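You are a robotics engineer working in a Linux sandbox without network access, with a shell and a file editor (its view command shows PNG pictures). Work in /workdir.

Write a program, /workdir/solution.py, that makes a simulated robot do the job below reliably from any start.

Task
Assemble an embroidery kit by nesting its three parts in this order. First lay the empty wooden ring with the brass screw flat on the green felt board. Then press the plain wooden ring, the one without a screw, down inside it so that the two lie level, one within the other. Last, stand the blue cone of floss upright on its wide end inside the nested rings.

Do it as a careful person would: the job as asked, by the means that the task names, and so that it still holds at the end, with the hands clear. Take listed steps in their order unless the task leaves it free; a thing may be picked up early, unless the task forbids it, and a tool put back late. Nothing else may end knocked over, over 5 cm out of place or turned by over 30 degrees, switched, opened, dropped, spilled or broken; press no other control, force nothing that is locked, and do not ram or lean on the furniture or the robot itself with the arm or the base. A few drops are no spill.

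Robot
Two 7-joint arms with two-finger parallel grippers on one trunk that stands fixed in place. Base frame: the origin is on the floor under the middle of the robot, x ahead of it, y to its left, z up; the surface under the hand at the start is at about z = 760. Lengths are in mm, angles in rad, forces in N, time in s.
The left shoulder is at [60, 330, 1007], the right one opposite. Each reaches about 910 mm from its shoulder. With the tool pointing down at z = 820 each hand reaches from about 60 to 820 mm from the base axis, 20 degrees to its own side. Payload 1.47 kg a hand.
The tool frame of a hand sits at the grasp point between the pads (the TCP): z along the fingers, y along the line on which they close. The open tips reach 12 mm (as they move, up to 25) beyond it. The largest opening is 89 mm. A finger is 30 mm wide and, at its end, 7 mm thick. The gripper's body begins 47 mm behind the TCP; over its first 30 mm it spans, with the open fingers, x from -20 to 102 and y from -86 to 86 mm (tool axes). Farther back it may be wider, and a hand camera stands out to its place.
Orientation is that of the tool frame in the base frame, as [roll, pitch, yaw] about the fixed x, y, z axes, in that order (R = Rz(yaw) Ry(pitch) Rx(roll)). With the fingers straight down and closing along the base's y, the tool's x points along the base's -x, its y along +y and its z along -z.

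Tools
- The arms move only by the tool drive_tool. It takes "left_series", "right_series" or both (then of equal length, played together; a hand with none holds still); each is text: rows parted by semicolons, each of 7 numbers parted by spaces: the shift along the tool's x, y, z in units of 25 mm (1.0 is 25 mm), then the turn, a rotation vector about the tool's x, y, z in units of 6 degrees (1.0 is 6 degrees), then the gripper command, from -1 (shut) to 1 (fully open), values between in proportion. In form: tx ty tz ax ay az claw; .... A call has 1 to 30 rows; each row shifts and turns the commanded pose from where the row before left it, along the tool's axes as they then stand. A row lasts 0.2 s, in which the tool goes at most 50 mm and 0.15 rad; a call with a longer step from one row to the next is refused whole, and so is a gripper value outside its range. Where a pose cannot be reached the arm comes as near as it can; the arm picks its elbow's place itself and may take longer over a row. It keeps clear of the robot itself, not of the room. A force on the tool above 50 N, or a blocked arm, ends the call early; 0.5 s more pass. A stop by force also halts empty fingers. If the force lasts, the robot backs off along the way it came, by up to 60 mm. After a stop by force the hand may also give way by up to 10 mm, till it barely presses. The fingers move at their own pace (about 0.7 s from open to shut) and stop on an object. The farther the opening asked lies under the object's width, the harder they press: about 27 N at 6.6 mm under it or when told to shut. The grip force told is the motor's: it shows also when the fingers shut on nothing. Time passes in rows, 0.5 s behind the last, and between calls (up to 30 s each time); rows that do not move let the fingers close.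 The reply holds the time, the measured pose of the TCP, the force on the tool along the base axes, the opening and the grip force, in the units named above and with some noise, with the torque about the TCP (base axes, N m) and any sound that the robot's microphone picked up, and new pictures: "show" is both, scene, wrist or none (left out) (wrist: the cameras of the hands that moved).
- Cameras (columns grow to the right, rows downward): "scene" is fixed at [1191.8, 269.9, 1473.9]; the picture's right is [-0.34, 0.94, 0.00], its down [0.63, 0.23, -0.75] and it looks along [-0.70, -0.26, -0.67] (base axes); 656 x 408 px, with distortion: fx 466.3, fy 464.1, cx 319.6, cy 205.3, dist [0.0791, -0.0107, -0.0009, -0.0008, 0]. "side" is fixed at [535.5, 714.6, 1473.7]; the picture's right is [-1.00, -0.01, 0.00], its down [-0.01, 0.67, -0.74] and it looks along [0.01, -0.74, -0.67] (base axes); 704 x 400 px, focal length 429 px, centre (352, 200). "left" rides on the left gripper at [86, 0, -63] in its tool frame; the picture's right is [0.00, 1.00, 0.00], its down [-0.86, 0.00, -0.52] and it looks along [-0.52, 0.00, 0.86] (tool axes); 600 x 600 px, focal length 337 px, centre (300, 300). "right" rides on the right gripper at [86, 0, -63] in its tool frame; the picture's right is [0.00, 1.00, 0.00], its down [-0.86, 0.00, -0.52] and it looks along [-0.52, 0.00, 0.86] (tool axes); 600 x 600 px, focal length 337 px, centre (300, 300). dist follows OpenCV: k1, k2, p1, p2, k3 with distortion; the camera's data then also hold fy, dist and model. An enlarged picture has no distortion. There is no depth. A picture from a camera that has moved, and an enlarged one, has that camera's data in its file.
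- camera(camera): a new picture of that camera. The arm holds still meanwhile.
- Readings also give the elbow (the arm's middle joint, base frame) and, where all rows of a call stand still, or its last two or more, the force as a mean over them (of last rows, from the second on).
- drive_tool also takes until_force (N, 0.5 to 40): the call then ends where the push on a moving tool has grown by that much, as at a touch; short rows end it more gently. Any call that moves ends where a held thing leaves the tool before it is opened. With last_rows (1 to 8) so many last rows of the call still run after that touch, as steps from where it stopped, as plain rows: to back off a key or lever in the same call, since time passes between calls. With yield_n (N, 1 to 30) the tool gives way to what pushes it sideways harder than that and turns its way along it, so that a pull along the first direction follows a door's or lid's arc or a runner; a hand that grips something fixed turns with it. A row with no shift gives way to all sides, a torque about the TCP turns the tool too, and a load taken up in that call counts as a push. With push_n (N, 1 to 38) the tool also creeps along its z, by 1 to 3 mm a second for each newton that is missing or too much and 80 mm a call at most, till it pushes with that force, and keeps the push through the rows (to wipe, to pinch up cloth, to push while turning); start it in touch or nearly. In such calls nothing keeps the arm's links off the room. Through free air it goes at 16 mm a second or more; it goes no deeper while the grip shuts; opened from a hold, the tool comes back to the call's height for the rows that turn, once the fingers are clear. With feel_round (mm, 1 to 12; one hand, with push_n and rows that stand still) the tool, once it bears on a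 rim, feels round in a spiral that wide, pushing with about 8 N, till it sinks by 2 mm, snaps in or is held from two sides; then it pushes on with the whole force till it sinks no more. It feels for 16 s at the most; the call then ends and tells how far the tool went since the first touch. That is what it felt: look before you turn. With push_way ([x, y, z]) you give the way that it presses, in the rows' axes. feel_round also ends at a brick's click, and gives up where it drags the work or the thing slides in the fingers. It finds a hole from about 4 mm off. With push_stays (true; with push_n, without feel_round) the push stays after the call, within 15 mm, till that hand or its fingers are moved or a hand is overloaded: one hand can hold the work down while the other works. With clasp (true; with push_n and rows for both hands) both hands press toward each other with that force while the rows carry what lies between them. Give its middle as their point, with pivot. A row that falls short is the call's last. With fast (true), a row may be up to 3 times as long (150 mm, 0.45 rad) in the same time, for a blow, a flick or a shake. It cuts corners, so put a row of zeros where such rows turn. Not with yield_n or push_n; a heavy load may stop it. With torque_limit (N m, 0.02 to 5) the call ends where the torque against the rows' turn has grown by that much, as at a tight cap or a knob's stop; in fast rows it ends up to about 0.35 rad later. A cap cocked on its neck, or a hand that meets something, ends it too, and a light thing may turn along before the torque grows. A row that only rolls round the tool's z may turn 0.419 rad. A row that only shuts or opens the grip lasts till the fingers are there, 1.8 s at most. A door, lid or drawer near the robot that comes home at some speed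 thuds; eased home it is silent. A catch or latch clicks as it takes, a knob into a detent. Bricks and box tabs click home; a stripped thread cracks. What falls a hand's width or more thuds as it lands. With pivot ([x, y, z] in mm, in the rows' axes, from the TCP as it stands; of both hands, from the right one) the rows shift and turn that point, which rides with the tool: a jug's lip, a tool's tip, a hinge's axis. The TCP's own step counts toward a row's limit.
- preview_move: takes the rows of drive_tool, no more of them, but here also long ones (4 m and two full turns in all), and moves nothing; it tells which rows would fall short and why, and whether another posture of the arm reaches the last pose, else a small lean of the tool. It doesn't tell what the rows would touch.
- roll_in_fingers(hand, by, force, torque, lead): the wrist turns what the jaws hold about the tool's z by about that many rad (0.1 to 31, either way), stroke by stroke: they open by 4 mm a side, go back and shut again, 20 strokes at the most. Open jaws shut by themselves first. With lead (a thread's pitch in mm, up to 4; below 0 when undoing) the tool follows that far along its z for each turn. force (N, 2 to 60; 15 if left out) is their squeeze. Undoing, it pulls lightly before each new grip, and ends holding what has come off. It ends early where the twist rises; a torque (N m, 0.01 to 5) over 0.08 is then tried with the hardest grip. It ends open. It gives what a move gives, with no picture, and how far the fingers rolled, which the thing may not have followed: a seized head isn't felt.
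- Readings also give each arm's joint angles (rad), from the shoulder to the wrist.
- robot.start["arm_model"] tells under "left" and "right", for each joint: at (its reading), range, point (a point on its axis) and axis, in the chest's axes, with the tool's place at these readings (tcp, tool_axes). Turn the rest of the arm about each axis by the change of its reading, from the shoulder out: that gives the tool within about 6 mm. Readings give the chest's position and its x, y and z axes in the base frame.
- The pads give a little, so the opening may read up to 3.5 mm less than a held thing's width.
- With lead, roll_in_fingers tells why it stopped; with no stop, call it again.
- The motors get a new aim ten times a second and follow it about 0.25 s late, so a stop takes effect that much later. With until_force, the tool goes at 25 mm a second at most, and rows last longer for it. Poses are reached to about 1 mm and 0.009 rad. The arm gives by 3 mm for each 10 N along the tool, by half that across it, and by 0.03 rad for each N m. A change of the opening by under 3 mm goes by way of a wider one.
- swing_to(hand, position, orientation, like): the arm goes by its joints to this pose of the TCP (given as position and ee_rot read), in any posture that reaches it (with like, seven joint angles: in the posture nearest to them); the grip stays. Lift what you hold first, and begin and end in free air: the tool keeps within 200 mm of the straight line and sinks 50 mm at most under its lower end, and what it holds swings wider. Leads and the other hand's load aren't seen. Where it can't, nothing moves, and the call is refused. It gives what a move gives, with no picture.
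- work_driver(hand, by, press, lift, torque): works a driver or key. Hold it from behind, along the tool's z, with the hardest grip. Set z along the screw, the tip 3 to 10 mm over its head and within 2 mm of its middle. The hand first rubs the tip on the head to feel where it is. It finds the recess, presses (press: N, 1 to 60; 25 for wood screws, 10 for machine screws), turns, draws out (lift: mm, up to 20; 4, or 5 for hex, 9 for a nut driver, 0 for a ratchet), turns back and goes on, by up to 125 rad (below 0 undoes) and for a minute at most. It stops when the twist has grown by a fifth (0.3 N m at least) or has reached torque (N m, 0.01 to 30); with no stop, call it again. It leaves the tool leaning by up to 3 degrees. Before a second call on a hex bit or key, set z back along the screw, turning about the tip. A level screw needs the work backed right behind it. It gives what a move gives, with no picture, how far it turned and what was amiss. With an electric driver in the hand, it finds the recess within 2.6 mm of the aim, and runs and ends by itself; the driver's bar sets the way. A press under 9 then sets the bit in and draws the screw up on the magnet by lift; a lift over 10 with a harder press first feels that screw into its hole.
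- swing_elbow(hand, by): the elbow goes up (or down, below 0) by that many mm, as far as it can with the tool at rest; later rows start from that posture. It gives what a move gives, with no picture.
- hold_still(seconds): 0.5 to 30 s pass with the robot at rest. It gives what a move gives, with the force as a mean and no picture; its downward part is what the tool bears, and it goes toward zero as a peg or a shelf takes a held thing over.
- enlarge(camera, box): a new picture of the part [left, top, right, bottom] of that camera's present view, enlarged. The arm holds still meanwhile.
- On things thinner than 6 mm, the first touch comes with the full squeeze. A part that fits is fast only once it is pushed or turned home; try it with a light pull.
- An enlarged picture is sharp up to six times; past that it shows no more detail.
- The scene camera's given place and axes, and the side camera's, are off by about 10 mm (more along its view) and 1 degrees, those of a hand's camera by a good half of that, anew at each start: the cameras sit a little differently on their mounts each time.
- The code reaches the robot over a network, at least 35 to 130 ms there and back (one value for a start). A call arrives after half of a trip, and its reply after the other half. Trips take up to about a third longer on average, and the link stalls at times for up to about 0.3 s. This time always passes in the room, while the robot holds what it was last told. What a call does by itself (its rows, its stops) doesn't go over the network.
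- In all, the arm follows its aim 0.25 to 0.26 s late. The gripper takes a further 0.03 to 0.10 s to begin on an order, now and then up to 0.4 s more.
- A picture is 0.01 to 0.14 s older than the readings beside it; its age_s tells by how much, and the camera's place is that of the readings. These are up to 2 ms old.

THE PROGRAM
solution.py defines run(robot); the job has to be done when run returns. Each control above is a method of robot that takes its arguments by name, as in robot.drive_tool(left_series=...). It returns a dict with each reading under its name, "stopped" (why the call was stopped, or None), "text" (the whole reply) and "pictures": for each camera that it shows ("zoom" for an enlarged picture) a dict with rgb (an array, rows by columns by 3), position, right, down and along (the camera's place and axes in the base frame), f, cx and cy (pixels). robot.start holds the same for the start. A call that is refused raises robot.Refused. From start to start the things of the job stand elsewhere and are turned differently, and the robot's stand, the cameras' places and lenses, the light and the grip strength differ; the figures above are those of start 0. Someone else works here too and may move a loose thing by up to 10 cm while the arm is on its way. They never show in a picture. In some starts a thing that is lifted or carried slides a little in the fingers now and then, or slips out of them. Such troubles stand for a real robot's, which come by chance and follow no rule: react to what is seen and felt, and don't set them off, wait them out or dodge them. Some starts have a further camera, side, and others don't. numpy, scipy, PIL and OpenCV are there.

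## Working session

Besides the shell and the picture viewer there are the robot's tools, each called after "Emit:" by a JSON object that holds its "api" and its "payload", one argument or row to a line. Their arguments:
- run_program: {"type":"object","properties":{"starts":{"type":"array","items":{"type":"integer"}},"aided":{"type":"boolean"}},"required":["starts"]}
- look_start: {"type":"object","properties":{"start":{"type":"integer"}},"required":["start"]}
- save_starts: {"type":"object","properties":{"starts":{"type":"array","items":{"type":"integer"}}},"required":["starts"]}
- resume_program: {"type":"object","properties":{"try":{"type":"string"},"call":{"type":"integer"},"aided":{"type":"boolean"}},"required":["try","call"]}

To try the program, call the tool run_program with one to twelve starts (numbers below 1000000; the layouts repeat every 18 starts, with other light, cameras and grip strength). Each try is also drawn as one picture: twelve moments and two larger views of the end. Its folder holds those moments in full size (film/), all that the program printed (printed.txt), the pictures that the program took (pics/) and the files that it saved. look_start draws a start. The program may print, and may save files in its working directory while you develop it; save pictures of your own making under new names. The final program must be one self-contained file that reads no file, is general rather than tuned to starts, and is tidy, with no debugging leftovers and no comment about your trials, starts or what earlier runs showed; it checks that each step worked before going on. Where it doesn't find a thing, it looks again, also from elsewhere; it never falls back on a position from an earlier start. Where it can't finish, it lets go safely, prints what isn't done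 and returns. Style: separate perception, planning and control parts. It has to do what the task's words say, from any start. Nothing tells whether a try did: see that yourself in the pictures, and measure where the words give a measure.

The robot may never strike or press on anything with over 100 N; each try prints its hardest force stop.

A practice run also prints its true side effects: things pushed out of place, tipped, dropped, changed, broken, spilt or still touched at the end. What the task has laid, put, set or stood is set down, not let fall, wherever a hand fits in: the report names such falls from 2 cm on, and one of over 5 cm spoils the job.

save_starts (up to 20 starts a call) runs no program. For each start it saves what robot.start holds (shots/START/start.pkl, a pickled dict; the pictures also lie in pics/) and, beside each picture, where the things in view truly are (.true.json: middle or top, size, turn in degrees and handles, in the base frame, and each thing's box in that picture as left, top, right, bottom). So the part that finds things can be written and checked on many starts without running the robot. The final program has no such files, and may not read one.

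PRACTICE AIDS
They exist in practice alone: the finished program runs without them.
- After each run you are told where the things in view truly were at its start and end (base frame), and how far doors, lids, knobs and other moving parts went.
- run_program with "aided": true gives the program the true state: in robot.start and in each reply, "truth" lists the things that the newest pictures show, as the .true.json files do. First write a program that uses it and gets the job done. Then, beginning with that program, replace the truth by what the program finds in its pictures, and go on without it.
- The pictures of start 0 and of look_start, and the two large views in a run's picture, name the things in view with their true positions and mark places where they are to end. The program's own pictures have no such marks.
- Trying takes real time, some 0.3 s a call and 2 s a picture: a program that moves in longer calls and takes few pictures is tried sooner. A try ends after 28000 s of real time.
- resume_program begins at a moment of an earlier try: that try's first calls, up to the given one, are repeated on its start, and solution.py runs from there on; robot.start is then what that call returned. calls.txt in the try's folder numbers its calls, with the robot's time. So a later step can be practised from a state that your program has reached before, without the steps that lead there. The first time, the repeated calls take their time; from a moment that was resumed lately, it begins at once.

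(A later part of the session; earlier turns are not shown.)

Emit:
{"api": "run_program", "payload": {
  "starts": [209,210,211,212,213,214,215,216,217]
}}

```text
start 209: the program ran to its end; ended at 323 s after 173 calls; force stops 0; side effects: none; picture: runs/025_start209/film.png
truly, at the start (base frame, mm): outer hoop ring middle [505.0, 375.0, 765.0], turned -58.0 degrees; felt bead board middle [451.0, -38.0, 764.0], turned 85.0 degrees; inner hoop ring middle [469.0, -331.0, 765.0], turned 44.0 degrees; outer ring top [482.0, 402.0, 760.0], turned -58.0 degrees; floss cone middle [701.0, 394.0, 808.0], turned 61.0 degrees; outer ring half middle [459.0, 438.0, 765.0], turned to 0.0 degrees (shut 0.0, open 3.0); outer ring screw middle [549.0, 436.0, 765.0], turned to 0.0 degrees (shut 0.0, open 2880.0); tiger embroidery hoop middle [764.0, 151.0, 767.0], turned -90.0 degrees; linen cloth middle [736.0, 184.0, 764.0]; practice hoop middle [690.0, -248.0, 765.0], turned -70.0 degrees; parked thread middle [794.0, 117.0, 770.0]; practice hoop screw middle [767.0, -227.0, 765.0], turned to 0.0 degrees (shut -360.0, open 0.0); hoop thumb screw middle [821.0, 175.0, 769.0], turned to -0.0 degrees (shut -360.0, open 360.0); thread offcut middle [875.0, 63.0, 761.0]; flame floss skein middle [856.0, 159.0, 768.0], turned -90.0 degrees
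truly, at the end (base frame, mm): outer hoop ring middle [476.0, -62.0, 773.0], turned -52.0 degrees; felt bead board middle [451.0, -38.0, 764.0], turned 85.0 degrees; inner hoop ring middle [449.0, -38.0, 773.0], turned 47.0 degrees; outer ring top [450.0, -38.0, 768.0], turned -52.0 degrees; floss cone middle [452.0, -39.0, 816.0], turned 63.0 degrees; winder chuck middle [665.0, -530.0, 806.0], turned to 0.0 degrees (shut 0.0, open 360.0); floss cone middle [665.0, -420.0, 824.0], turned -90.0 degrees
truly, parts that move: outer ring half turns from 0 (shut) to 3 (open) degrees: 0 at the start, 0 to 0 on the way, 0 at the end; outer ring screw turns from 0 (shut) to 2880 (open) degrees: 0 at the start, 0 to 0 on the way, 0 at the end; practice hoop screw turns from -360 (shut) to 0 (open) degrees: 0 at the start, 0 to 0 on the way, 0 at the end; hoop thumb screw turns from -360 (shut) to 360 (open) degrees: -0 at the start, -0 to -0 on the way, -0 at the end; winder chuck turns from 0 (shut) to 360 (open) degrees: 0 at the start, 0 to 0 on the way, 0 at the end; winder crank turns from 0 (shut) to 360 (open) degrees: 0 at the start, 0 to 0 on the way, 0 at the end
Setback: the ring with the screw has left the fingers
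Setback: the ring with the screw has left the fingers
The kit is assembled.

start 210: the program ran to its end; ended at 232 s after 125 calls; force stops 0; side effects: none; picture: runs/025_start210/film.png
truly, at the start (base frame, mm): outer hoop ring middle [594.0, 168.0, 765.0], turned -99.0 degrees; felt bead board middle [510.0, -58.0, 764.0], turned 9.0 degrees; inner hoop ring middle [435.0, -528.0, 765.0], turned 91.0 degrees; outer ring top [595.0, 203.0, 760.0], turned -99.0 degrees; floss cone middle [706.0, 297.0, 808.0], turned 93.0 degrees; outer ring half middle [602.0, 246.0, 765.0], turned to 0.0 degrees (shut 0.0, open 3.0); outer ring screw middle [668.0, 184.0, 765.0], turned to 0.0 degrees (shut 0.0, open 2880.0); linen cloth middle [786.0, 84.0, 764.0]; butter floss skein middle [842.0, 204.0, 766.0], turned -90.0 degrees; tiger embroidery hoop middle [814.0, 51.0, 767.0], turned -90.0 degrees
truly, at the end (base frame, mm): outer hoop ring middle [506.0, -93.0, 773.0], turned -104.0 degrees; felt bead board middle [510.0, -58.0, 764.0], turned 9.0 degrees; inner hoop ring middle [509.0, -58.0, 773.0], turned 94.0 degrees; outer ring top [510.0, -58.0, 768.0], turned -104.0 degrees; floss cone middle [511.0, -57.0, 816.0], turned 96.0 degrees
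truly, parts that move: outer ring half turns from 0 (shut) to 3 (open) degrees: 0 at the start, 0 to 0 on the way, 0 at the end; outer ring screw turns from 0 (shut) to 2880 (open) degrees: 0 at the start, 0 to 0 on the way, 0 at the end; hoop thumb screw turns from -360 (shut) to 360 (open) degrees: -0 at the start, -0 to -0 on the way, -0 at the end; practice hoop screw turns from -360 (shut) to 0 (open) degrees: 0 at the start, 0 to 0 on the way, 0 at the end; winder chuck turns from 0 (shut) to 360 (open) degrees: 0 at the start, 0 to 0 on the way, 0 at the end
The kit is assembled.

start 211: the program ran to its end; ended at 371 s after 202 calls; force stops 0; side effects: none; picture: runs/025_start211/film.png
truly, at the start (base frame, mm): outer hoop ring middle [577.0, 394.0, 765.0], turned 66.0 degrees; felt bead board middle [523.0, 87.0, 764.0], turned 50.0 degrees; inner hoop ring middle [496.0, -158.0, 765.0], turned -34.0 degrees; outer ring top [567.0, 360.0, 760.0], turned 66.0 degrees; floss cone middle [774.0, 432.0, 808.0], turned -31.0 degrees; outer ring screw middle [502.0, 397.0, 765.0], turned to 0.0 degrees (shut 0.0, open 2880.0); outer ring half middle [549.0, 320.0, 765.0], turned to 0.0 degrees (shut 0.0, open 3.0)
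truly, at the end (base frame, mm): outer hoop ring middle [563.0, 80.0, 773.0], turned 66.0 degrees; felt bead board middle [554.0, 46.0, 764.0], turned 50.0 degrees; inner hoop ring middle [553.0, 47.0, 773.0], turned -53.0 degrees; outer ring top [554.0, 47.0, 768.0], turned 66.0 degrees; floss cone middle [555.0, 48.0, 816.0], turned -30.0 degrees
truly, parts that move: outer ring screw turns from 0 (shut) to 2880 (open) degrees: 0 at the start, 0 to 0 on the way, 0 at the end; outer ring half turns from 0 (shut) to 3 (open) degrees: 0 at the start, 0 to 0 on the way, 0 at the end; hoop thumb screw turns from -360 (shut) to 360 (open) degrees: -0 at the start, -0 to -0 on the way, -0 at the end; practice hoop screw turns from -360 (shut) to 0 (open) degrees: 0 at the start, 0 to 0 on the way, 0 at the end
Setback: the plain ring has left the fingers
Setback: the plain ring has left the fingers
Setback: the blue cone has left the fingers
The kit is assembled.

start 212: the program ran to its end; ended at 232 s after 121 calls; force stops 0; side effects: none; picture: runs/025_start212/film.png
truly, at the start (base frame, mm): outer hoop ring middle [471.0, 42.0, 765.0], turned -67.0 degrees; felt bead board middle [620.0, -120.0, 764.0], turned -90.0 degrees; inner hoop ring middle [508.0, -483.0, 765.0], turned 154.0 degrees; outer ring top [453.0, 72.0, 760.0], turned -67.0 degrees; floss cone middle [753.0, 250.0, 808.0], turned -45.0 degrees; outer ring half middle [436.0, 112.0, 765.0], turned to 0.0 degrees (shut 0.0, open 3.0); outer ring screw middle [525.0, 95.0, 765.0], turned to 0.0 degrees (shut 0.0, open 2880.0); practice hoop middle [740.0, -348.0, 765.0], turned -70.0 degrees; linen cloth middle [786.0, 84.0, 764.0]
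truly, at the end (base frame, mm): outer hoop ring middle [638.0, -152.0, 773.0], turned -69.0 degrees; felt bead board middle [620.0, -120.0, 764.0], turned -90.0 degrees; inner hoop ring middle [621.0, -121.0, 773.0], turned 160.0 degrees; outer ring top [621.0, -121.0, 768.0], turned -69.0 degrees; floss cone middle [620.0, -121.0, 816.0], turned -58.0 degrees
truly, parts that move: outer ring half turns from 0 (shut) to 3 (open) degrees: 0 at the start, 0 to 0 on the way, 0 at the end; outer ring screw turns from 0 (shut) to 2880 (open) degrees: 0 at the start, 0 to 0 on the way, 0 at the end; hoop thumb screw turns from -360 (shut) to 360 (open) degrees: -0 at the start, -0 to -0 on the way, -0 at the end; practice hoop screw turns from -360 (shut) to 0 (open) degrees: 0 at the start, 0 to 0 on the way, 0 at the end; winder crank turns from 0 (shut) to 360 (open) degrees: 0 at the start, 0 to 0 on the way, 0 at the end; winder chuck turns from 0 (shut) to 360 (open) degrees: 0 at the start, 0 to 0 on the way, 0 at the end
The kit is assembled.

start 213: the program ran to its end; ended at 240 s after 121 calls; force stops 0; side effects: none; picture: runs/025_start213/film.png
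truly, at the start (base frame, mm): outer hoop ring middle [517.0, 260.0, 765.0], turned 43.0 degrees; felt bead board middle [534.0, -57.0, 764.0], turned -141.0 degrees; inner hoop ring middle [495.0, -306.0, 765.0], turned -133.0 degrees; outer ring top [495.0, 233.0, 760.0], turned 43.0 degrees; floss cone middle [860.0, 395.0, 808.0], turned 143.0 degrees; outer ring screw middle [449.0, 292.0, 765.0], turned to 0.0 degrees (shut 0.0, open 2880.0); outer ring half middle [464.0, 203.0, 765.0], turned to 0.0 degrees (shut 0.0, open 3.0); parked thread middle [845.0, 148.0, 773.0]; linen cloth middle [836.0, 134.0, 764.0]; butter floss skein middle [892.0, 254.0, 766.0], turned -90.0 degrees; tiger embroidery hoop middle [864.0, 101.0, 767.0], turned -90.0 degrees
truly, at the end (base frame, mm): outer hoop ring middle [558.0, -30.0, 773.0], turned 40.0 degrees; felt bead board middle [534.0, -57.0, 764.0], turned -141.0 degrees; inner hoop ring middle [534.0, -55.0, 773.0], turned -128.0 degrees; outer ring top [534.0, -56.0, 768.0], turned 40.0 degrees; floss cone middle [535.0, -57.0, 816.0], turned 103.0 degrees
truly, parts that move: outer ring screw turns from 0 (shut) to 2880 (open) degrees: 0 at the start, 0 to 0 on the way, 0 at the end; outer ring half turns from 0 (shut) to 3 (open) degrees: 0 at the start, 0 to 0 on the way, 0 at the end; hoop thumb screw turns from -360 (shut) to 360 (open) degrees: -0 at the start, -0 to -0 on the way, -0 at the end; winder chuck turns from 0 (shut) to 360 (open) degrees: 0 at the start, 0 to 0 on the way, 0 at the end; iron heat dial turns from 0 (shut) to 270 (open) degrees: 0 at the start, 0 to 0 on the way, 0 at the end; practice hoop screw turns from -360 (shut) to 0 (open) degrees: 0 at the start, 0 to 0 on the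 way, 0 at the end
The kit is assembled.

start 214: the program ran to its end; ended at 259 s after 135 calls; force stops 0; side effects: none; picture: runs/025_start214/film.png
truly, at the start (base frame, mm): outer hoop ring middle [633.0, 168.0, 765.0], turned -75.0 degrees; felt bead board middle [548.0, 7.0, 764.0], turned -92.0 degrees; inner hoop ring middle [493.0, -386.0, 765.0], turned -17.0 degrees; outer ring top [619.0, 201.0, 760.0], turned -75.0 degrees; floss cone middle [780.0, 401.0, 808.0], turned -112.0 degrees; outer ring half middle [607.0, 243.0, 765.0], turned to 0.0 degrees (shut 0.0, open 3.0); outer ring screw middle [693.0, 214.0, 765.0], turned to 0.0 degrees (shut 0.0, open 2880.0); practice hoop middle [790.0, -298.0, 765.0], turned -70.0 degrees
truly, at the end (base frame, mm): outer hoop ring middle [637.0, 9.0, 773.0], turned -77.0 degrees; felt bead board middle [624.0, 42.0, 764.0], turned -93.0 degrees; inner hoop ring middle [623.0, 42.0, 773.0], turned -22.0 degrees; outer ring top [624.0, 42.0, 768.0], turned -77.0 degrees; floss cone middle [624.0, 40.0, 816.0], turned -129.0 degrees
truly, parts that move: outer ring half turns from 0 (shut) to 3 (open) degrees: 0 at the start, 0 to 0 on the way, 0 at the end; outer ring screw turns from 0 (shut) to 2880 (open) degrees: 0 at the start, 0 to 0 on the way, 0 at the end; hoop thumb screw turns from -360 (shut) to 360 (open) degrees: -0 at the start, -0 to -0 on the way, -0 at the end; winder chuck turns from 0 (shut) to 360 (open) degrees: 0 at the start, 0 to 0 on the way, 0 at the end; winder crank turns from 0 (shut) to 360 (open) degrees: 0 at the start, 0 to 0 on the way, 0 at the end; practice hoop screw turns from -360 (shut) to 0 (open) degrees: 0 at the start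, 0 to 0 on the way, 0 at the end
The kit is assembled.

start 215: the program ran to its end; ended at 280 s after 143 calls; force stops 0; side effects: none; picture: runs/025_start215/film.png
truly, at the start (base frame, mm): outer hoop ring middle [510.0, 217.0, 765.0], turned -89.0 degrees; felt bead board middle [504.0, -51.0, 764.0], turned 93.0 degrees; inner hoop ring middle [440.0, -381.0, 765.0], turned -76.0 degrees; outer ring top [504.0, 252.0, 760.0], turned -89.0 degrees; floss cone middle [579.0, 338.0, 808.0], turned -31.0 degrees; outer ring half middle [503.0, 295.0, 765.0], turned to 0.0 degrees (shut 0.0, open 3.0); outer ring screw middle [579.0, 247.0, 765.0], turned to 0.0 degrees (shut 0.0, open 2880.0); practice hoop middle [690.0, -298.0, 765.0], turned -70.0 degrees; linen cloth middle [736.0, 134.0, 764.0]; tiger embroidery hoop middle [764.0, 101.0, 767.0], turned -90.0 degrees; practice hoop screw middle [767.0, -277.0, 765.0], turned to 0.0 degrees (shut -360.0, open 0.0)
truly, at the end (base frame, mm): outer hoop ring middle [491.0, -81.0, 773.0], turned -123.0 degrees; felt bead board middle [504.0, -51.0, 764.0], turned 93.0 degrees; inner hoop ring middle [505.0, -49.0, 773.0], turned -81.0 degrees; outer ring top [505.0, -49.0, 768.0], turned -123.0 degrees; floss cone middle [507.0, -48.0, 816.0], turned -27.0 degrees; winder crank middle [634.0, -680.0, 823.0], turned to 0.0 degrees (shut 0.0, open 360.0); winder chuck middle [665.0, -580.0, 806.0], turned to 0.0 degrees (shut 0.0, open 360.0); floss cone middle [665.0, -470.0, 824.0], turned -90.0 degrees
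truly, parts that move: outer ring half turns from 0 (shut) to 3 (open) degrees: 0 at the start, 0 to 0 on the way, 0 at the end; outer ring screw turns from 0 (shut) to 2880 (open) degrees: 0 at the start, 0 to 0 on the way, 0 at the end; practice hoop screw turns from -360 (shut) to 0 (open) degrees: 0 at the start, 0 to 0 on the way, 0 at the end; winder crank turns from 0 (shut) to 360 (open) degrees: 0 at the start, 0 to 0 on the way, 0 at the end; winder chuck turns from 0 (shut) to 360 (open) degrees: 0 at the start, 0 to 0 on the way, 0 at the end; hoop thumb screw turns from -360 (shut) to 360 (open) degrees: -0 at the start, -0 to -0 on the way, -0 at the end
Setback: the ring with the screw is no longer where it was
The kit is assembled.

start 216: the program ran to its end; ended at 266 s after 141 calls; force stops 0; side effects: cone blue was dropped, not set down; picture: runs/025_start216/film.png
truly, at the start (base frame, mm): outer hoop ring middle [548.0, 253.0, 765.0], turned -90.0 degrees; felt bead board middle [566.0, 9.0, 764.0], turned 16.0 degrees; inner hoop ring middle [503.0, -310.0, 765.0], turned -10.0 degrees; outer ring top [543.0, 288.0, 760.0], turned -90.0 degrees; floss cone middle [775.0, 360.0, 808.0], turned 7.0 degrees; outer ring half middle [543.0, 331.0, 765.0], turned to 0.0 degrees (shut 0.0, open 3.0); outer ring screw middle [618.0, 281.0, 765.0], turned to 0.0 degrees (shut 0.0, open 2880.0); practice hoop middle [790.0, -248.0, 765.0], turned -70.0 degrees
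truly, at the end (base frame, mm): outer hoop ring middle [569.0, -25.0, 773.0], turned -95.0 degrees; felt bead board middle [566.0, 9.0, 764.0], turned 16.0 degrees; inner hoop ring middle [567.0, 10.0, 773.0], turned -16.0 degrees; outer ring top [568.0, 10.0, 768.0], turned -95.0 degrees; floss cone middle [565.0, 23.0, 816.0], turned 14.0 degrees
truly, parts that move: outer ring half turns from 0 (shut) to 3 (open) degrees: 0 at the start, 0 to 0 on the way, 0 at the end; outer ring screw turns from 0 (shut) to 2880 (open) degrees: 0 at the start, 0 to 0 on the way, 0 at the end; practice hoop screw turns from -360 (shut) to 0 (open) degrees: 0 at the start, 0 to 0 on the way, 0 at the end; hoop thumb screw turns from -360 (shut) to 360 (open) degrees: -0 at the start, -0 to -0 on the way, -0 at the end; winder chuck turns from 0 (shut) to 360 (open) degrees: 0 at the start, 0 to 0 on the way, 0 at the end; winder crank turns from 0 (shut) to 360 (open) degrees: 0 at the start, 0 to 0 on the way, 0 at the end
Setback: the plain ring has left the fingers
Setback: the blue cone has left the fingers
The kit is assembled.

start 217: the program ran to its end; ended at 318 s after 165 calls; force stops 0; side effects: none; picture: runs/025_start217/film.png
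truly, at the start (base frame, mm): outer hoop ring middle [538.0, 441.0, 765.0], turned 51.0 degrees; felt bead board middle [464.0, -28.0, 764.0], turned -20.0 degrees; inner hoop ring middle [448.0, -283.0, 765.0], turned 31.0 degrees; outer ring top [520.0, 411.0, 760.0], turned 51.0 degrees; floss cone middle [726.0, 358.0, 808.0], turned -149.0 degrees; outer ring screw middle [466.0, 463.0, 765.0], turned to 0.0 degrees (shut 0.0, open 2880.0); outer ring half middle [493.0, 377.0, 765.0], turned to 0.0 degrees (shut 0.0, open 3.0); practice hoop middle [740.0, -248.0, 765.0], turned -70.0 degrees
truly, at the end (base frame, mm): outer hoop ring middle [480.0, 4.0, 773.0], turned 57.0 degrees; felt bead board middle [464.0, -28.0, 764.0], turned -20.0 degrees; inner hoop ring middle [464.0, -28.0, 773.0], turned -18.0 degrees; outer ring top [465.0, -28.0, 768.0], turned 57.0 degrees; floss cone middle [464.0, -32.0, 816.0], turned -153.0 degrees
truly, parts that move: outer ring screw turns from 0 (shut) to 2880 (open) degrees: 0 at the start, 0 to 0 on the way, 0 at the end; outer ring half turns from 0 (shut) to 3 (open) degrees: 0 at the start, 0 to 0 on the way, 0 at the end; practice hoop screw turns from -360 (shut) to 0 (open) degrees: 0 at the start, 0 to 0 on the way, 0 at the end; winder crank turns from 0 (shut) to 360 (open) degrees: 0 at the start, 0 to 0 on the way, 0 at the end; hoop thumb screw turns from -360 (shut) to 360 (open) degrees: -0 at the start, -0 to -0 on the way, -0 at the end; winder chuck turns from 0 (shut) to 360 (open) degrees: 0 at the start, 0 to 0 on the way, 0 at the end
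Setback: the fingers did not get hold of the ring with the screw
Setback: the plain ring has left the fingers
The kit is assembled.
```

```bash
cd /workdir; ls; ls dev; wc -l dev/p*.py solution.py; cat dev/p4_job.py
```

```text
__pycache__
dev
pics
runs
shots
solution.py
start0
att.py
bak1
bak2
base.py
build.sh
colstat.py
e1.py
e2.py
ed.py
final.py
fit0.py
good_020.py
good_024.py
inj_back.py
inj_cone.py
inj_drag.py
inj_ring.py
nt.sh
p0_head.py
p1_perception.py
p2_planning.py
p3_control.py
p4_job.py
perc.py
pics.py
sheet.py
shim.py
t_blue.py
t_cal.py
t_cone.py
t_conefit.py
t_cones.py
t_dbg.py
t_dims.py
t_held.py
t_hue.py
t_joint.py
t_reach.py
t_rings.py
t_spot.py
t_survey.py
t_track.py
t_view.py
   245 dev/p0_head.py
   475 dev/p1_perception.py
   286 dev/p2_planning.py
   148 dev/p3_control.py
   401 dev/p4_job.py
   720 dev/perc.py
    10 dev/pics.py
  1555 solution.py
  3840 total
# ======================================================================================
# The job
# ======================================================================================

ATTEMPTS = 36
PRESS_FORCE = 10.0
PRESS_DEPTH = 14.0                          # how far under the rim a press aims, as the arm gives
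CALIBRATION_VIEWS = [(0.0, 330, 0.1), (2.2, 250, -0.3), (1.1, 240, 0.15)]    # turn, distance, tilt
SEARCH_TILTS = (0.0, 0.25)                  # each further place is looked at from another angle
SWEEP = [(x, y) for x in (480.0, 700.0) for y in (0.0, 300.0, 580.0, -300.0, -580.0)]
BETWEEN_THE_ARMS = np.array([480.0, 0.0])


class Lookout:
    """Finds things with the cameras and keeps the world up to date."""

    def __init__(self, robot, hands, world):
        self.robot, self.hands, self.world = robot, hands, world
        pictures = robot.start["pictures"]
        self.whites = {name: table_colour(picture) for name, picture in pictures.items() if name not in hands}
        views = [hand.view(pictures[side]) for side, hand in hands.items()]
        views += [View(pictures[name], white) for name, white in self.whites.items()]
        self.leads = {thing: spot(thing, views, world)[:2] for thing in (BOARD, OUTER, INNER, CONE)}

    def make_room(self, hand):
        for other in self.hands.values():
            if other is not hand:
                other.park(self.world.table)
        return hand

    def hand_for(self, thing, place):
        """The hand that best reaches the place and, from there, the board."""
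        arms = [hand.arm for hand in self.hands.values()]
        return self.hands[choose_arm(arms, thing, place, self.world.poses.get(BOARD, place))]

    def places_to_look(self, thing):
        """Where the thing may be: where it was last seen, then wherever new pictures suggest."""
        if thing in self.world.poses:
            yield self.world.poses[thing]
        while self.leads[thing]:
            yield self.leads[thing].pop(0)
        self.make_room(None)
        views = [View(self.robot.camera(camera=name)["pictures"][name], white)
                 for name, white in self.whites.items()]
        yield from spot(thing, views, self.world)[:3]
        for place in np.array(SWEEP):
            hand = min(self.hands.values(), key=lambda each: apart(each.arm.shoulder, place))
            view = self.make_room(hand).look_at(place, self.world.table, distance=340)
            yield from spot(thing, [view] if view else [], self.world)[:2]

    def sight_board(self, hand, place):
        """Views of the board from three sides, or None. The first hand also feels how high it lies."""
        world = self.world
        yaws = hand.arm.yaws(place, margin=0.6)
        first = np.clip(hand.aim[5], yaws[0], yaws[-1])
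        way = 1 if first < yaws.mean() else -1
        sightings = []
        for turn, distance, tilt in CALIBRATION_VIEWS:
            if len(sightings) == 2 and all(each.mount is None for each in self.hands.values()):
                world.table = hand.feel_height(board_spot(hand.arm, place)) - BOARD.thickness
            view = hand.look_at(place, world.table, distance, first + way * turn, tilt)
            fit = view and find_board(view, world.table, calibrated=False)
            if fit is None:
                return None
            sightings.append((view, fit))
            place = fit.pose
        return sightings

    def calibrate(self, hand):
        """Find how the hand's camera really sits."""
        for place in self.places_to_look(BOARD):
            for _ in range(2):
                sightings = self.sight_board(self.make_room(hand), place)
                if sightings is None:
                    break
                mount, place, misfit = solve_mount(sightings, self.world.table)
                if misfit < 0.7:
                    hand.mount, self.world.poses[BOARD] = mount, place
                    return
        raise Setback("the felt board is not to be seen")

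    def survey(self, view, place, sought):
        """Measure the sought thing and all that lies at the place. Elsewhere, closer looks stand."""
        world, found = self.world, find_all(view, self.world, place)
        kept = {thing: pose for thing, pose in world.poses.items() if thing not in (sought, BOTH)
                and (thing not in found if thing is CONE else apart(pose, place) > 60)}
        world.poses = {**found, **kept}
        if OUTER in found and OUTER not in kept:
            world.screw = find_screw(view, world)

    def locate(self, thing, hand=None):
        """Take a close look at the thing. Returns the hand that looked."""
        world = self.world
        for place, tilt in zip(self.places_to_look(thing), itertools.cycle(SEARCH_TILTS)):
            for _ in range(3):
                looker = hand or self.hand_for(thing, place)
                if looker.mount is None:
                    self.calibrate(looker)
                view = self.make_room(looker).look_at(place, world.table, tilt=tilt)
                if view is None:
                    break
                self.survey(view, place, thing)
                if thing not in world.poses:
                    break
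                if apart(world.poses[thing], place) < 45:
                    self.leads[thing] = []
                    return looker
                place = world.poses[thing]
        raise Setback(f"the {thing.name} is not to be seen")

    def check_grip(self, hand, view):
        """Measure how the load sits in the fingers."""
        guess = hand.grip.thing(hand.pose)
        if hand.load is CONE:
            pose = fit_held_cone(view, guess, hand.pose)
        else:
            pinch = hand.pose[:3] + tool_axes(hand.pose)[:, 2] * (tip_reach(hand.opening) - 2)
            pose = fit_held_ring(view, hand.load, guess, pinch, view.hiding(self.world.others(hand.load)))
        if pose is None:
            raise Setback(f"the {hand.load.name} is not where the fingers should hold it")
        hand.grip = Grip.between(hand.pose, pose)
        return pose

    def line_up(self, hand, goal):
        """The poses of the load and of what it is to go on or into, both from one picture."""
        world, view = self.world, hand.view()
        held, known = self.check_grip(hand, view), world.poses[goal]
        hidden = view.hiding({hand.load: held})
        if hand.load is CONE:               # it has room to spare, so the rings need only be there
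            if ring_shows_at(view, goal, known, hidden):
                return held, known
        else:
            fit = (find_board(view, world.table, known, hidden) if goal is BOARD else
                   fit_edges(view, goal, world.laid_flat(goal, known), FLAT, (14, 8, 4, 3), hidden))
            if fit and fit.holds(30, 0.55):
                world.poses[goal] = fit.pose
                return held, fit.pose
        raise Setback(f"the {goal.name} is no longer where it was")


class Handler:
    """Picks things up, carries them and sets them down."""

    def __init__(self, lookout):
        self.lookout, self.hands, self.world = lookout, lookout.hands, lookout.world
        self.way_back = []                  # the stops that the load has passed, the last first

    def plan(self, hand, thing, target):
        options = transfers(hand.arm, thing, target, hand.aim[5], self.world)
        return next((each for each in itertools.islice(options, 0, 150, 3) if hand.reaches(each.path)), None)

    def grip_at(self, hand, thing, pick, leeway, widths):
        """Feel down to the pick pose and shut the fingers on something of about these widths."""
        if not (hand.lower(hand.aim[2] - pick[2]) and hand.pose[2] > pick[2] + leeway):
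            hand.open_to(0.0)
            if widths[0] < hand.opening < widths[1]:
                return
        self.world.misses.append(pick)
        raise Setback(f"the fingers did not get hold of the {thing.name}")

    def pick_ring(self, hand, ring, pick):
        world, known = self.world, self.world.poses[ring]
        hand.claw = claw_for(RING_OPENING)
        hand.move(above(pick, world.table))
        hand.move(shifted(pick, 32 * UP), CARRY_STEP)
        view = hand.view()
        fit = fit_edges(view, ring, known, [10, 10, 4, 0.03, 0.03, 0], hidden=view.hiding(world.others(ring)))
        if not fit.holds(40, 0.5) or apart(fit.pose, known) > 6:
            raise Setback(f"the {ring.name} is no longer where it was")
        pose = world.settled(ring, fit.pose)
        side = np.sign(wrap(bearing(pick[:3] - known[:3]) - pick[5]))
        pick = ring_pinch(ring, pose, pick[5], side, world)[0]
        hand.move(shifted(pick, 14 * UP), CLOSE_STEP)
        self.grip_at(hand, ring, pick, 1.5, 2 * ring.half_wall + np.array([-1.0, 5.0]))
        return pose

    def pick_cone(self, hand, pick):
        world, known = self.world, self.world.poses[CONE]
        hand.move(above(pick, world.table))
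        found = find_cone(hand.view(), world)
        shift = found and CONE.along(found[1], 55.0) - CONE.along(known, 55.0)
        if found is None or np.linalg.norm(shift) > 16 or axes_of(found[1])[:, 2] @ axes_of(known)[:, 2] < 0.85:
            raise Setback("the blue cone is no longer where it was")
        pick = shifted(pick, shift * [1, 1, 0])
        hand.claw = claw_for(LYING_CONE_OPENING if is_lying(known) else FULL_OPENING)
        hand.move(at_height(pick, min(hand.aim[2], pick[2] + 70)), CLOSE_STEP)
        self.grip_at(hand, CONE, pick, 6.0, (26.0, 54.0))
        return found[1]

    def carry(self, hand, thing, transfer):
        """Pick the thing up and bring it over the place where it is to land."""
        pose = self.pick_cone(hand, transfer.pick) if thing is CONE else self.pick_ring(hand, thing, transfer.pick)
        hand.load, hand.grip = thing, Grip.between(hand.pose, pose)
        del self.world.poses[thing]
        self.way_back = []
        hand.lift_to(transfer.lifted[2])
        self.lookout.check_grip(hand, hand.view())
        for stop in transfer.route:
            hand.bring(stop)
            self.way_back.insert(0, stop)

    def fetch(self, hand, thing, goal):
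        """Bring the thing over the goal. False if the hand could only put something aside for that."""
        transfer = self.plan(hand, thing, self.world.poses[goal])
        if transfer is None:
            self.put_aside(hand, CONE if cone_is_in_the_way(thing, goal, self.world) else thing)
            return False
        self.carry(hand, thing, transfer)
        return True

    def put_aside(self, hand, thing):
        """Set the thing down on bare table that both arms reach."""
        world = self.world
        view = hand.look_at(BETWEEN_THE_ARMS, world.table, distance=340)
        places = free_places(view, world.table, max(thing.radius + 25, ELBOW_ROOM)) if view else []
        for place in handover_places([each.arm for each in self.hands.values()], places):
            transfer = self.plan(hand, thing, place)
            if transfer:
                self.carry(hand, thing, transfer)
                self.set_down(hand, place)
                return
        raise Setback(f"the {thing.name} cannot be brought to its place")

    def set_down(self, hand, place):
        """Lower the load, upright, until it rests at the place, and let go."""
        tool = hand.grip.tool(landing(hand.load, place, hand.aim[5], self.world))
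        hand.lift_to(tool[2] + 24)
        hand.move(at_height(tool, hand.aim[2]), CLOSE_STEP)
        if not any(hand.lower(depth) for depth in (hand.aim[2] - tool[2] + 8, 30)):
            raise Setback(f"the {hand.load.name} does not come to rest")
        self.let_go(hand, FULL_OPENING if hand.load is CONE else hand.opening + 12)

    def let_go(self, hand, opening):
        self.world.poses[hand.load] = hand.grip.thing(hand.pose)
        hand.open_to(opening)
        hand.rise(self.world.table)

    def put_back(self, hand):
        """Take the load back the way it came. If that has failed before, lower it where it is."""
        way, self.way_back = self.way_back, []
        if way:
            hand.lift_to(hand.aim[2] + 15)
            self.lookout.check_grip(hand, hand.view())
            for stop in way:
                hand.bring(stop)
            self.world.misses.append(hand.grip.tool(way[-1]))
            self.set_down(hand, way[-1])
        else:
            hand.lower(hand.aim[2] - self.world.table - 15)
            self.let_go(hand, min(hand.opening + 24, FULL_OPENING))

    def free_the_hands(self):
        """Put back whatever is held, and raise the hands."""
        for hand in self.hands.values():
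            if hand.load is not None and hand.opening > EMPTY_GAP:
                self.put_back(hand)
            elif hand.load is not None:
                self.lookout.leads[hand.load] = [hand.grip.thing(hand.pose)]
                hand.load = None
            elif hand.claw == claw_for(0.0) and hand.opening > EMPTY_GAP:
                hand.open_to(min(hand.opening + 14, FULL_OPENING))
            hand.rise(self.world.table)


class Job:
    """The steps of the task, and the checks that tell which of them are still to do."""

    def __init__(self, robot):
        self.robot, self.world = robot, World()
        self.hands = {side: Hand(robot, side) for side in ("left", "right")}
        self.lookout = Lookout(robot, self.hands, self.world)
        self.handler = Handler(self.lookout)
        self.pressed = False

    def outer_is_laid(self):
        poses = self.world.poses
        return (OUTER in poses and BOARD in poses and slant(poses[OUTER]) < 0.04
                and BOARD.margin(poses[BOARD], OUTER.circle(poses[OUTER], extra=OUTER.half_wall)).min() > 1)

    def rings_are_concentric(self):
        poses = self.world.poses
        return OUTER in poses and INNER in poses and apart(poses[INNER], poses[OUTER]) < 4

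    def inner_is_in(self):
        poses = self.world.poses
        return self.rings_are_concentric() and (
            self.pressed or (poses[INNER][2] - poses[OUTER][2] < 3.5 and slant(poses[INNER]) < 0.05))

    def cone_is_stood(self):
        poses = self.world.poses
        return (INNER in poses and CONE in poses and slant(poses[CONE]) < 0.15
                and apart(poses[CONE], poses[INNER]) < INNER.radius - CONE.radius - 8)

    def still_to_do(self):
        """Words, part and action of each step that is not done, in their order."""
        steps = [(self.outer_is_laid(), "lay the ring with the screw on the board", OUTER, self.lay_outer),
                 (self.inner_is_in(), "put the plain ring inside it", INNER, self.nest_inner),
                 (self.inner_is_in() and self.pressed, "press the plain ring level", INNER, self.press_inner),
                 (self.cone_is_stood(), "stand the cone inside the rings", CONE, self.stand_cone)]
        return [step for done, *step in steps if not done]

    def lay_outer(self, hand):
        poses, ring = self.world.poses, OUTER
        if self.rings_are_concentric():     # no finger fits between them, so they go back together
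            ring, poses[BOTH] = BOTH, (poses.pop(OUTER) + poses.pop(INNER)) / 2
            self.lookout.leads[OUTER] = [poses[BOARD], poses[BOTH]]
        self.pressed = False
        if self.handler.fetch(hand, ring, BOARD):
            self.handler.set_down(hand, self.lookout.line_up(hand, BOARD)[1])
            self.lookout.locate(OUTER, hand)

    def nest_inner(self, hand):
        self.pressed = False
        if not self.handler.fetch(hand, INNER, OUTER):
            return
        if not any(self.try_insertion(hand) for _ in range(5)):
            raise Setback("the plain ring does not go in")
        # Drawing it towards the fingers leaves all the play for the far side to drop in.
        hand.nudge(1.2 * UP + heading(bearing((hand.pose - self.world.poses[OUTER])[:3])))
        self.handler.let_go(hand, hand.opening + 6)

    def try_insertion(self, hand):
        """Line the held ring up with the other and lower it. True once it has entered."""
        rim, yaw = self.world.rim, hand.aim[5]
        hand.lift_to(rim + 45)
        hand.bring(make_pose([*self.world.poses[OUTER][:2], rim + 30], yaw), CLOSE_STEP)
        held, outer = self.lookout.line_up(hand, OUTER)
        if apart(outer, held) > 6 or slant(held) > 0.04:
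            return False
        tool = hand.grip.tool(make_pose([*outer[:2], rim + INNER.half_height + 4], yaw))
        hand.move(tool, CLOSE_STEP)
        if apart(tool, hand.pose) > 0.7:
            hand.nudge((tool - hand.pose)[:3] * [0.8, 0.8, 0.0])
        hand.lower(15)
        return fingertips(hand.pose, [hand.opening])[:, 2].min() < rim + 2      # a finger is down on the rim

    def press_inner(self, hand):
        """Press the plain ring down at three places round its rim, feeling that it ends level."""
        table = self.world.table
        for tools in press_points(hand.arm, hand.aim[5], self.world):
            deepest = [shifted(tool, -PRESS_DEPTH * UP) for tool in tools]
            if hand.reaches([above(tools[0], table), *deepest, above(tools[-1], table)]):
                break
        else:
            raise Setback("the nested rings are out of reach")
        hand.claw = claw_for(0.0)
        hand.move(above(tools[0], table))
        heights = []
        for tool in tools:
            hand.move(shifted(tool, 16 * UP), CARRY_STEP)
            hand.lower(16 + PRESS_DEPTH, PRESS_FORCE)
            heights.append(hand.pose[2] - tool[2])
            hand.lift_to(tool[2] + 16)
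        self.pressed = np.abs(heights).max() < 3 and np.ptp(heights) < 1.5
        self.lookout.locate(INNER, hand)

    def stand_cone(self, hand):
        if self.handler.fetch(hand, CONE, OUTER):
            self.handler.set_down(hand, self.lookout.line_up(hand, OUTER)[1])
            self.lookout.locate(CONE, hand)

    def advance(self, after_setback):
        """Look at the part that the next step needs, and take that step if it is still called for."""
        for landmark in (BOARD, CONE):      # the rings have to pass the cone by
            if after_setback or landmark not in self.world.poses:
                self.lookout.locate(landmark)
        for _, part, _ in self.still_to_do()[:1]:
            hand = self.lookout.locate(part)
            for _, needed, action in self.still_to_do()[:1]:
                if needed is part and BOARD in self.world.poses:
                    action(hand)

    def withdraw(self):
        self.handler.free_the_hands()
        self.lookout.make_room(None)

    def attempt(self, action, *arguments):
        """Whether the action went without a setback."""
        try:
            action(*arguments)
        except (Setback, self.robot.Refused) as setback:
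            print(f"Setback: {setback}")
            return False
        return True

    def assemble(self):
        smooth = True
        for _ in range(ATTEMPTS):
            if smooth and not self.still_to_do():
                break
            smooth = self.attempt(self.handler.free_the_hands) and self.attempt(self.advance, not smooth)
        for _ in range(3):
            if self.attempt(self.withdraw):
                break


def run(robot):
    job = Job(robot)
    job.assemble()
    left = [words for words, _, _ in job.still_to_do()]
    print("Not done: " + "; ".join(left) if left else "The kit is assembled.")
```

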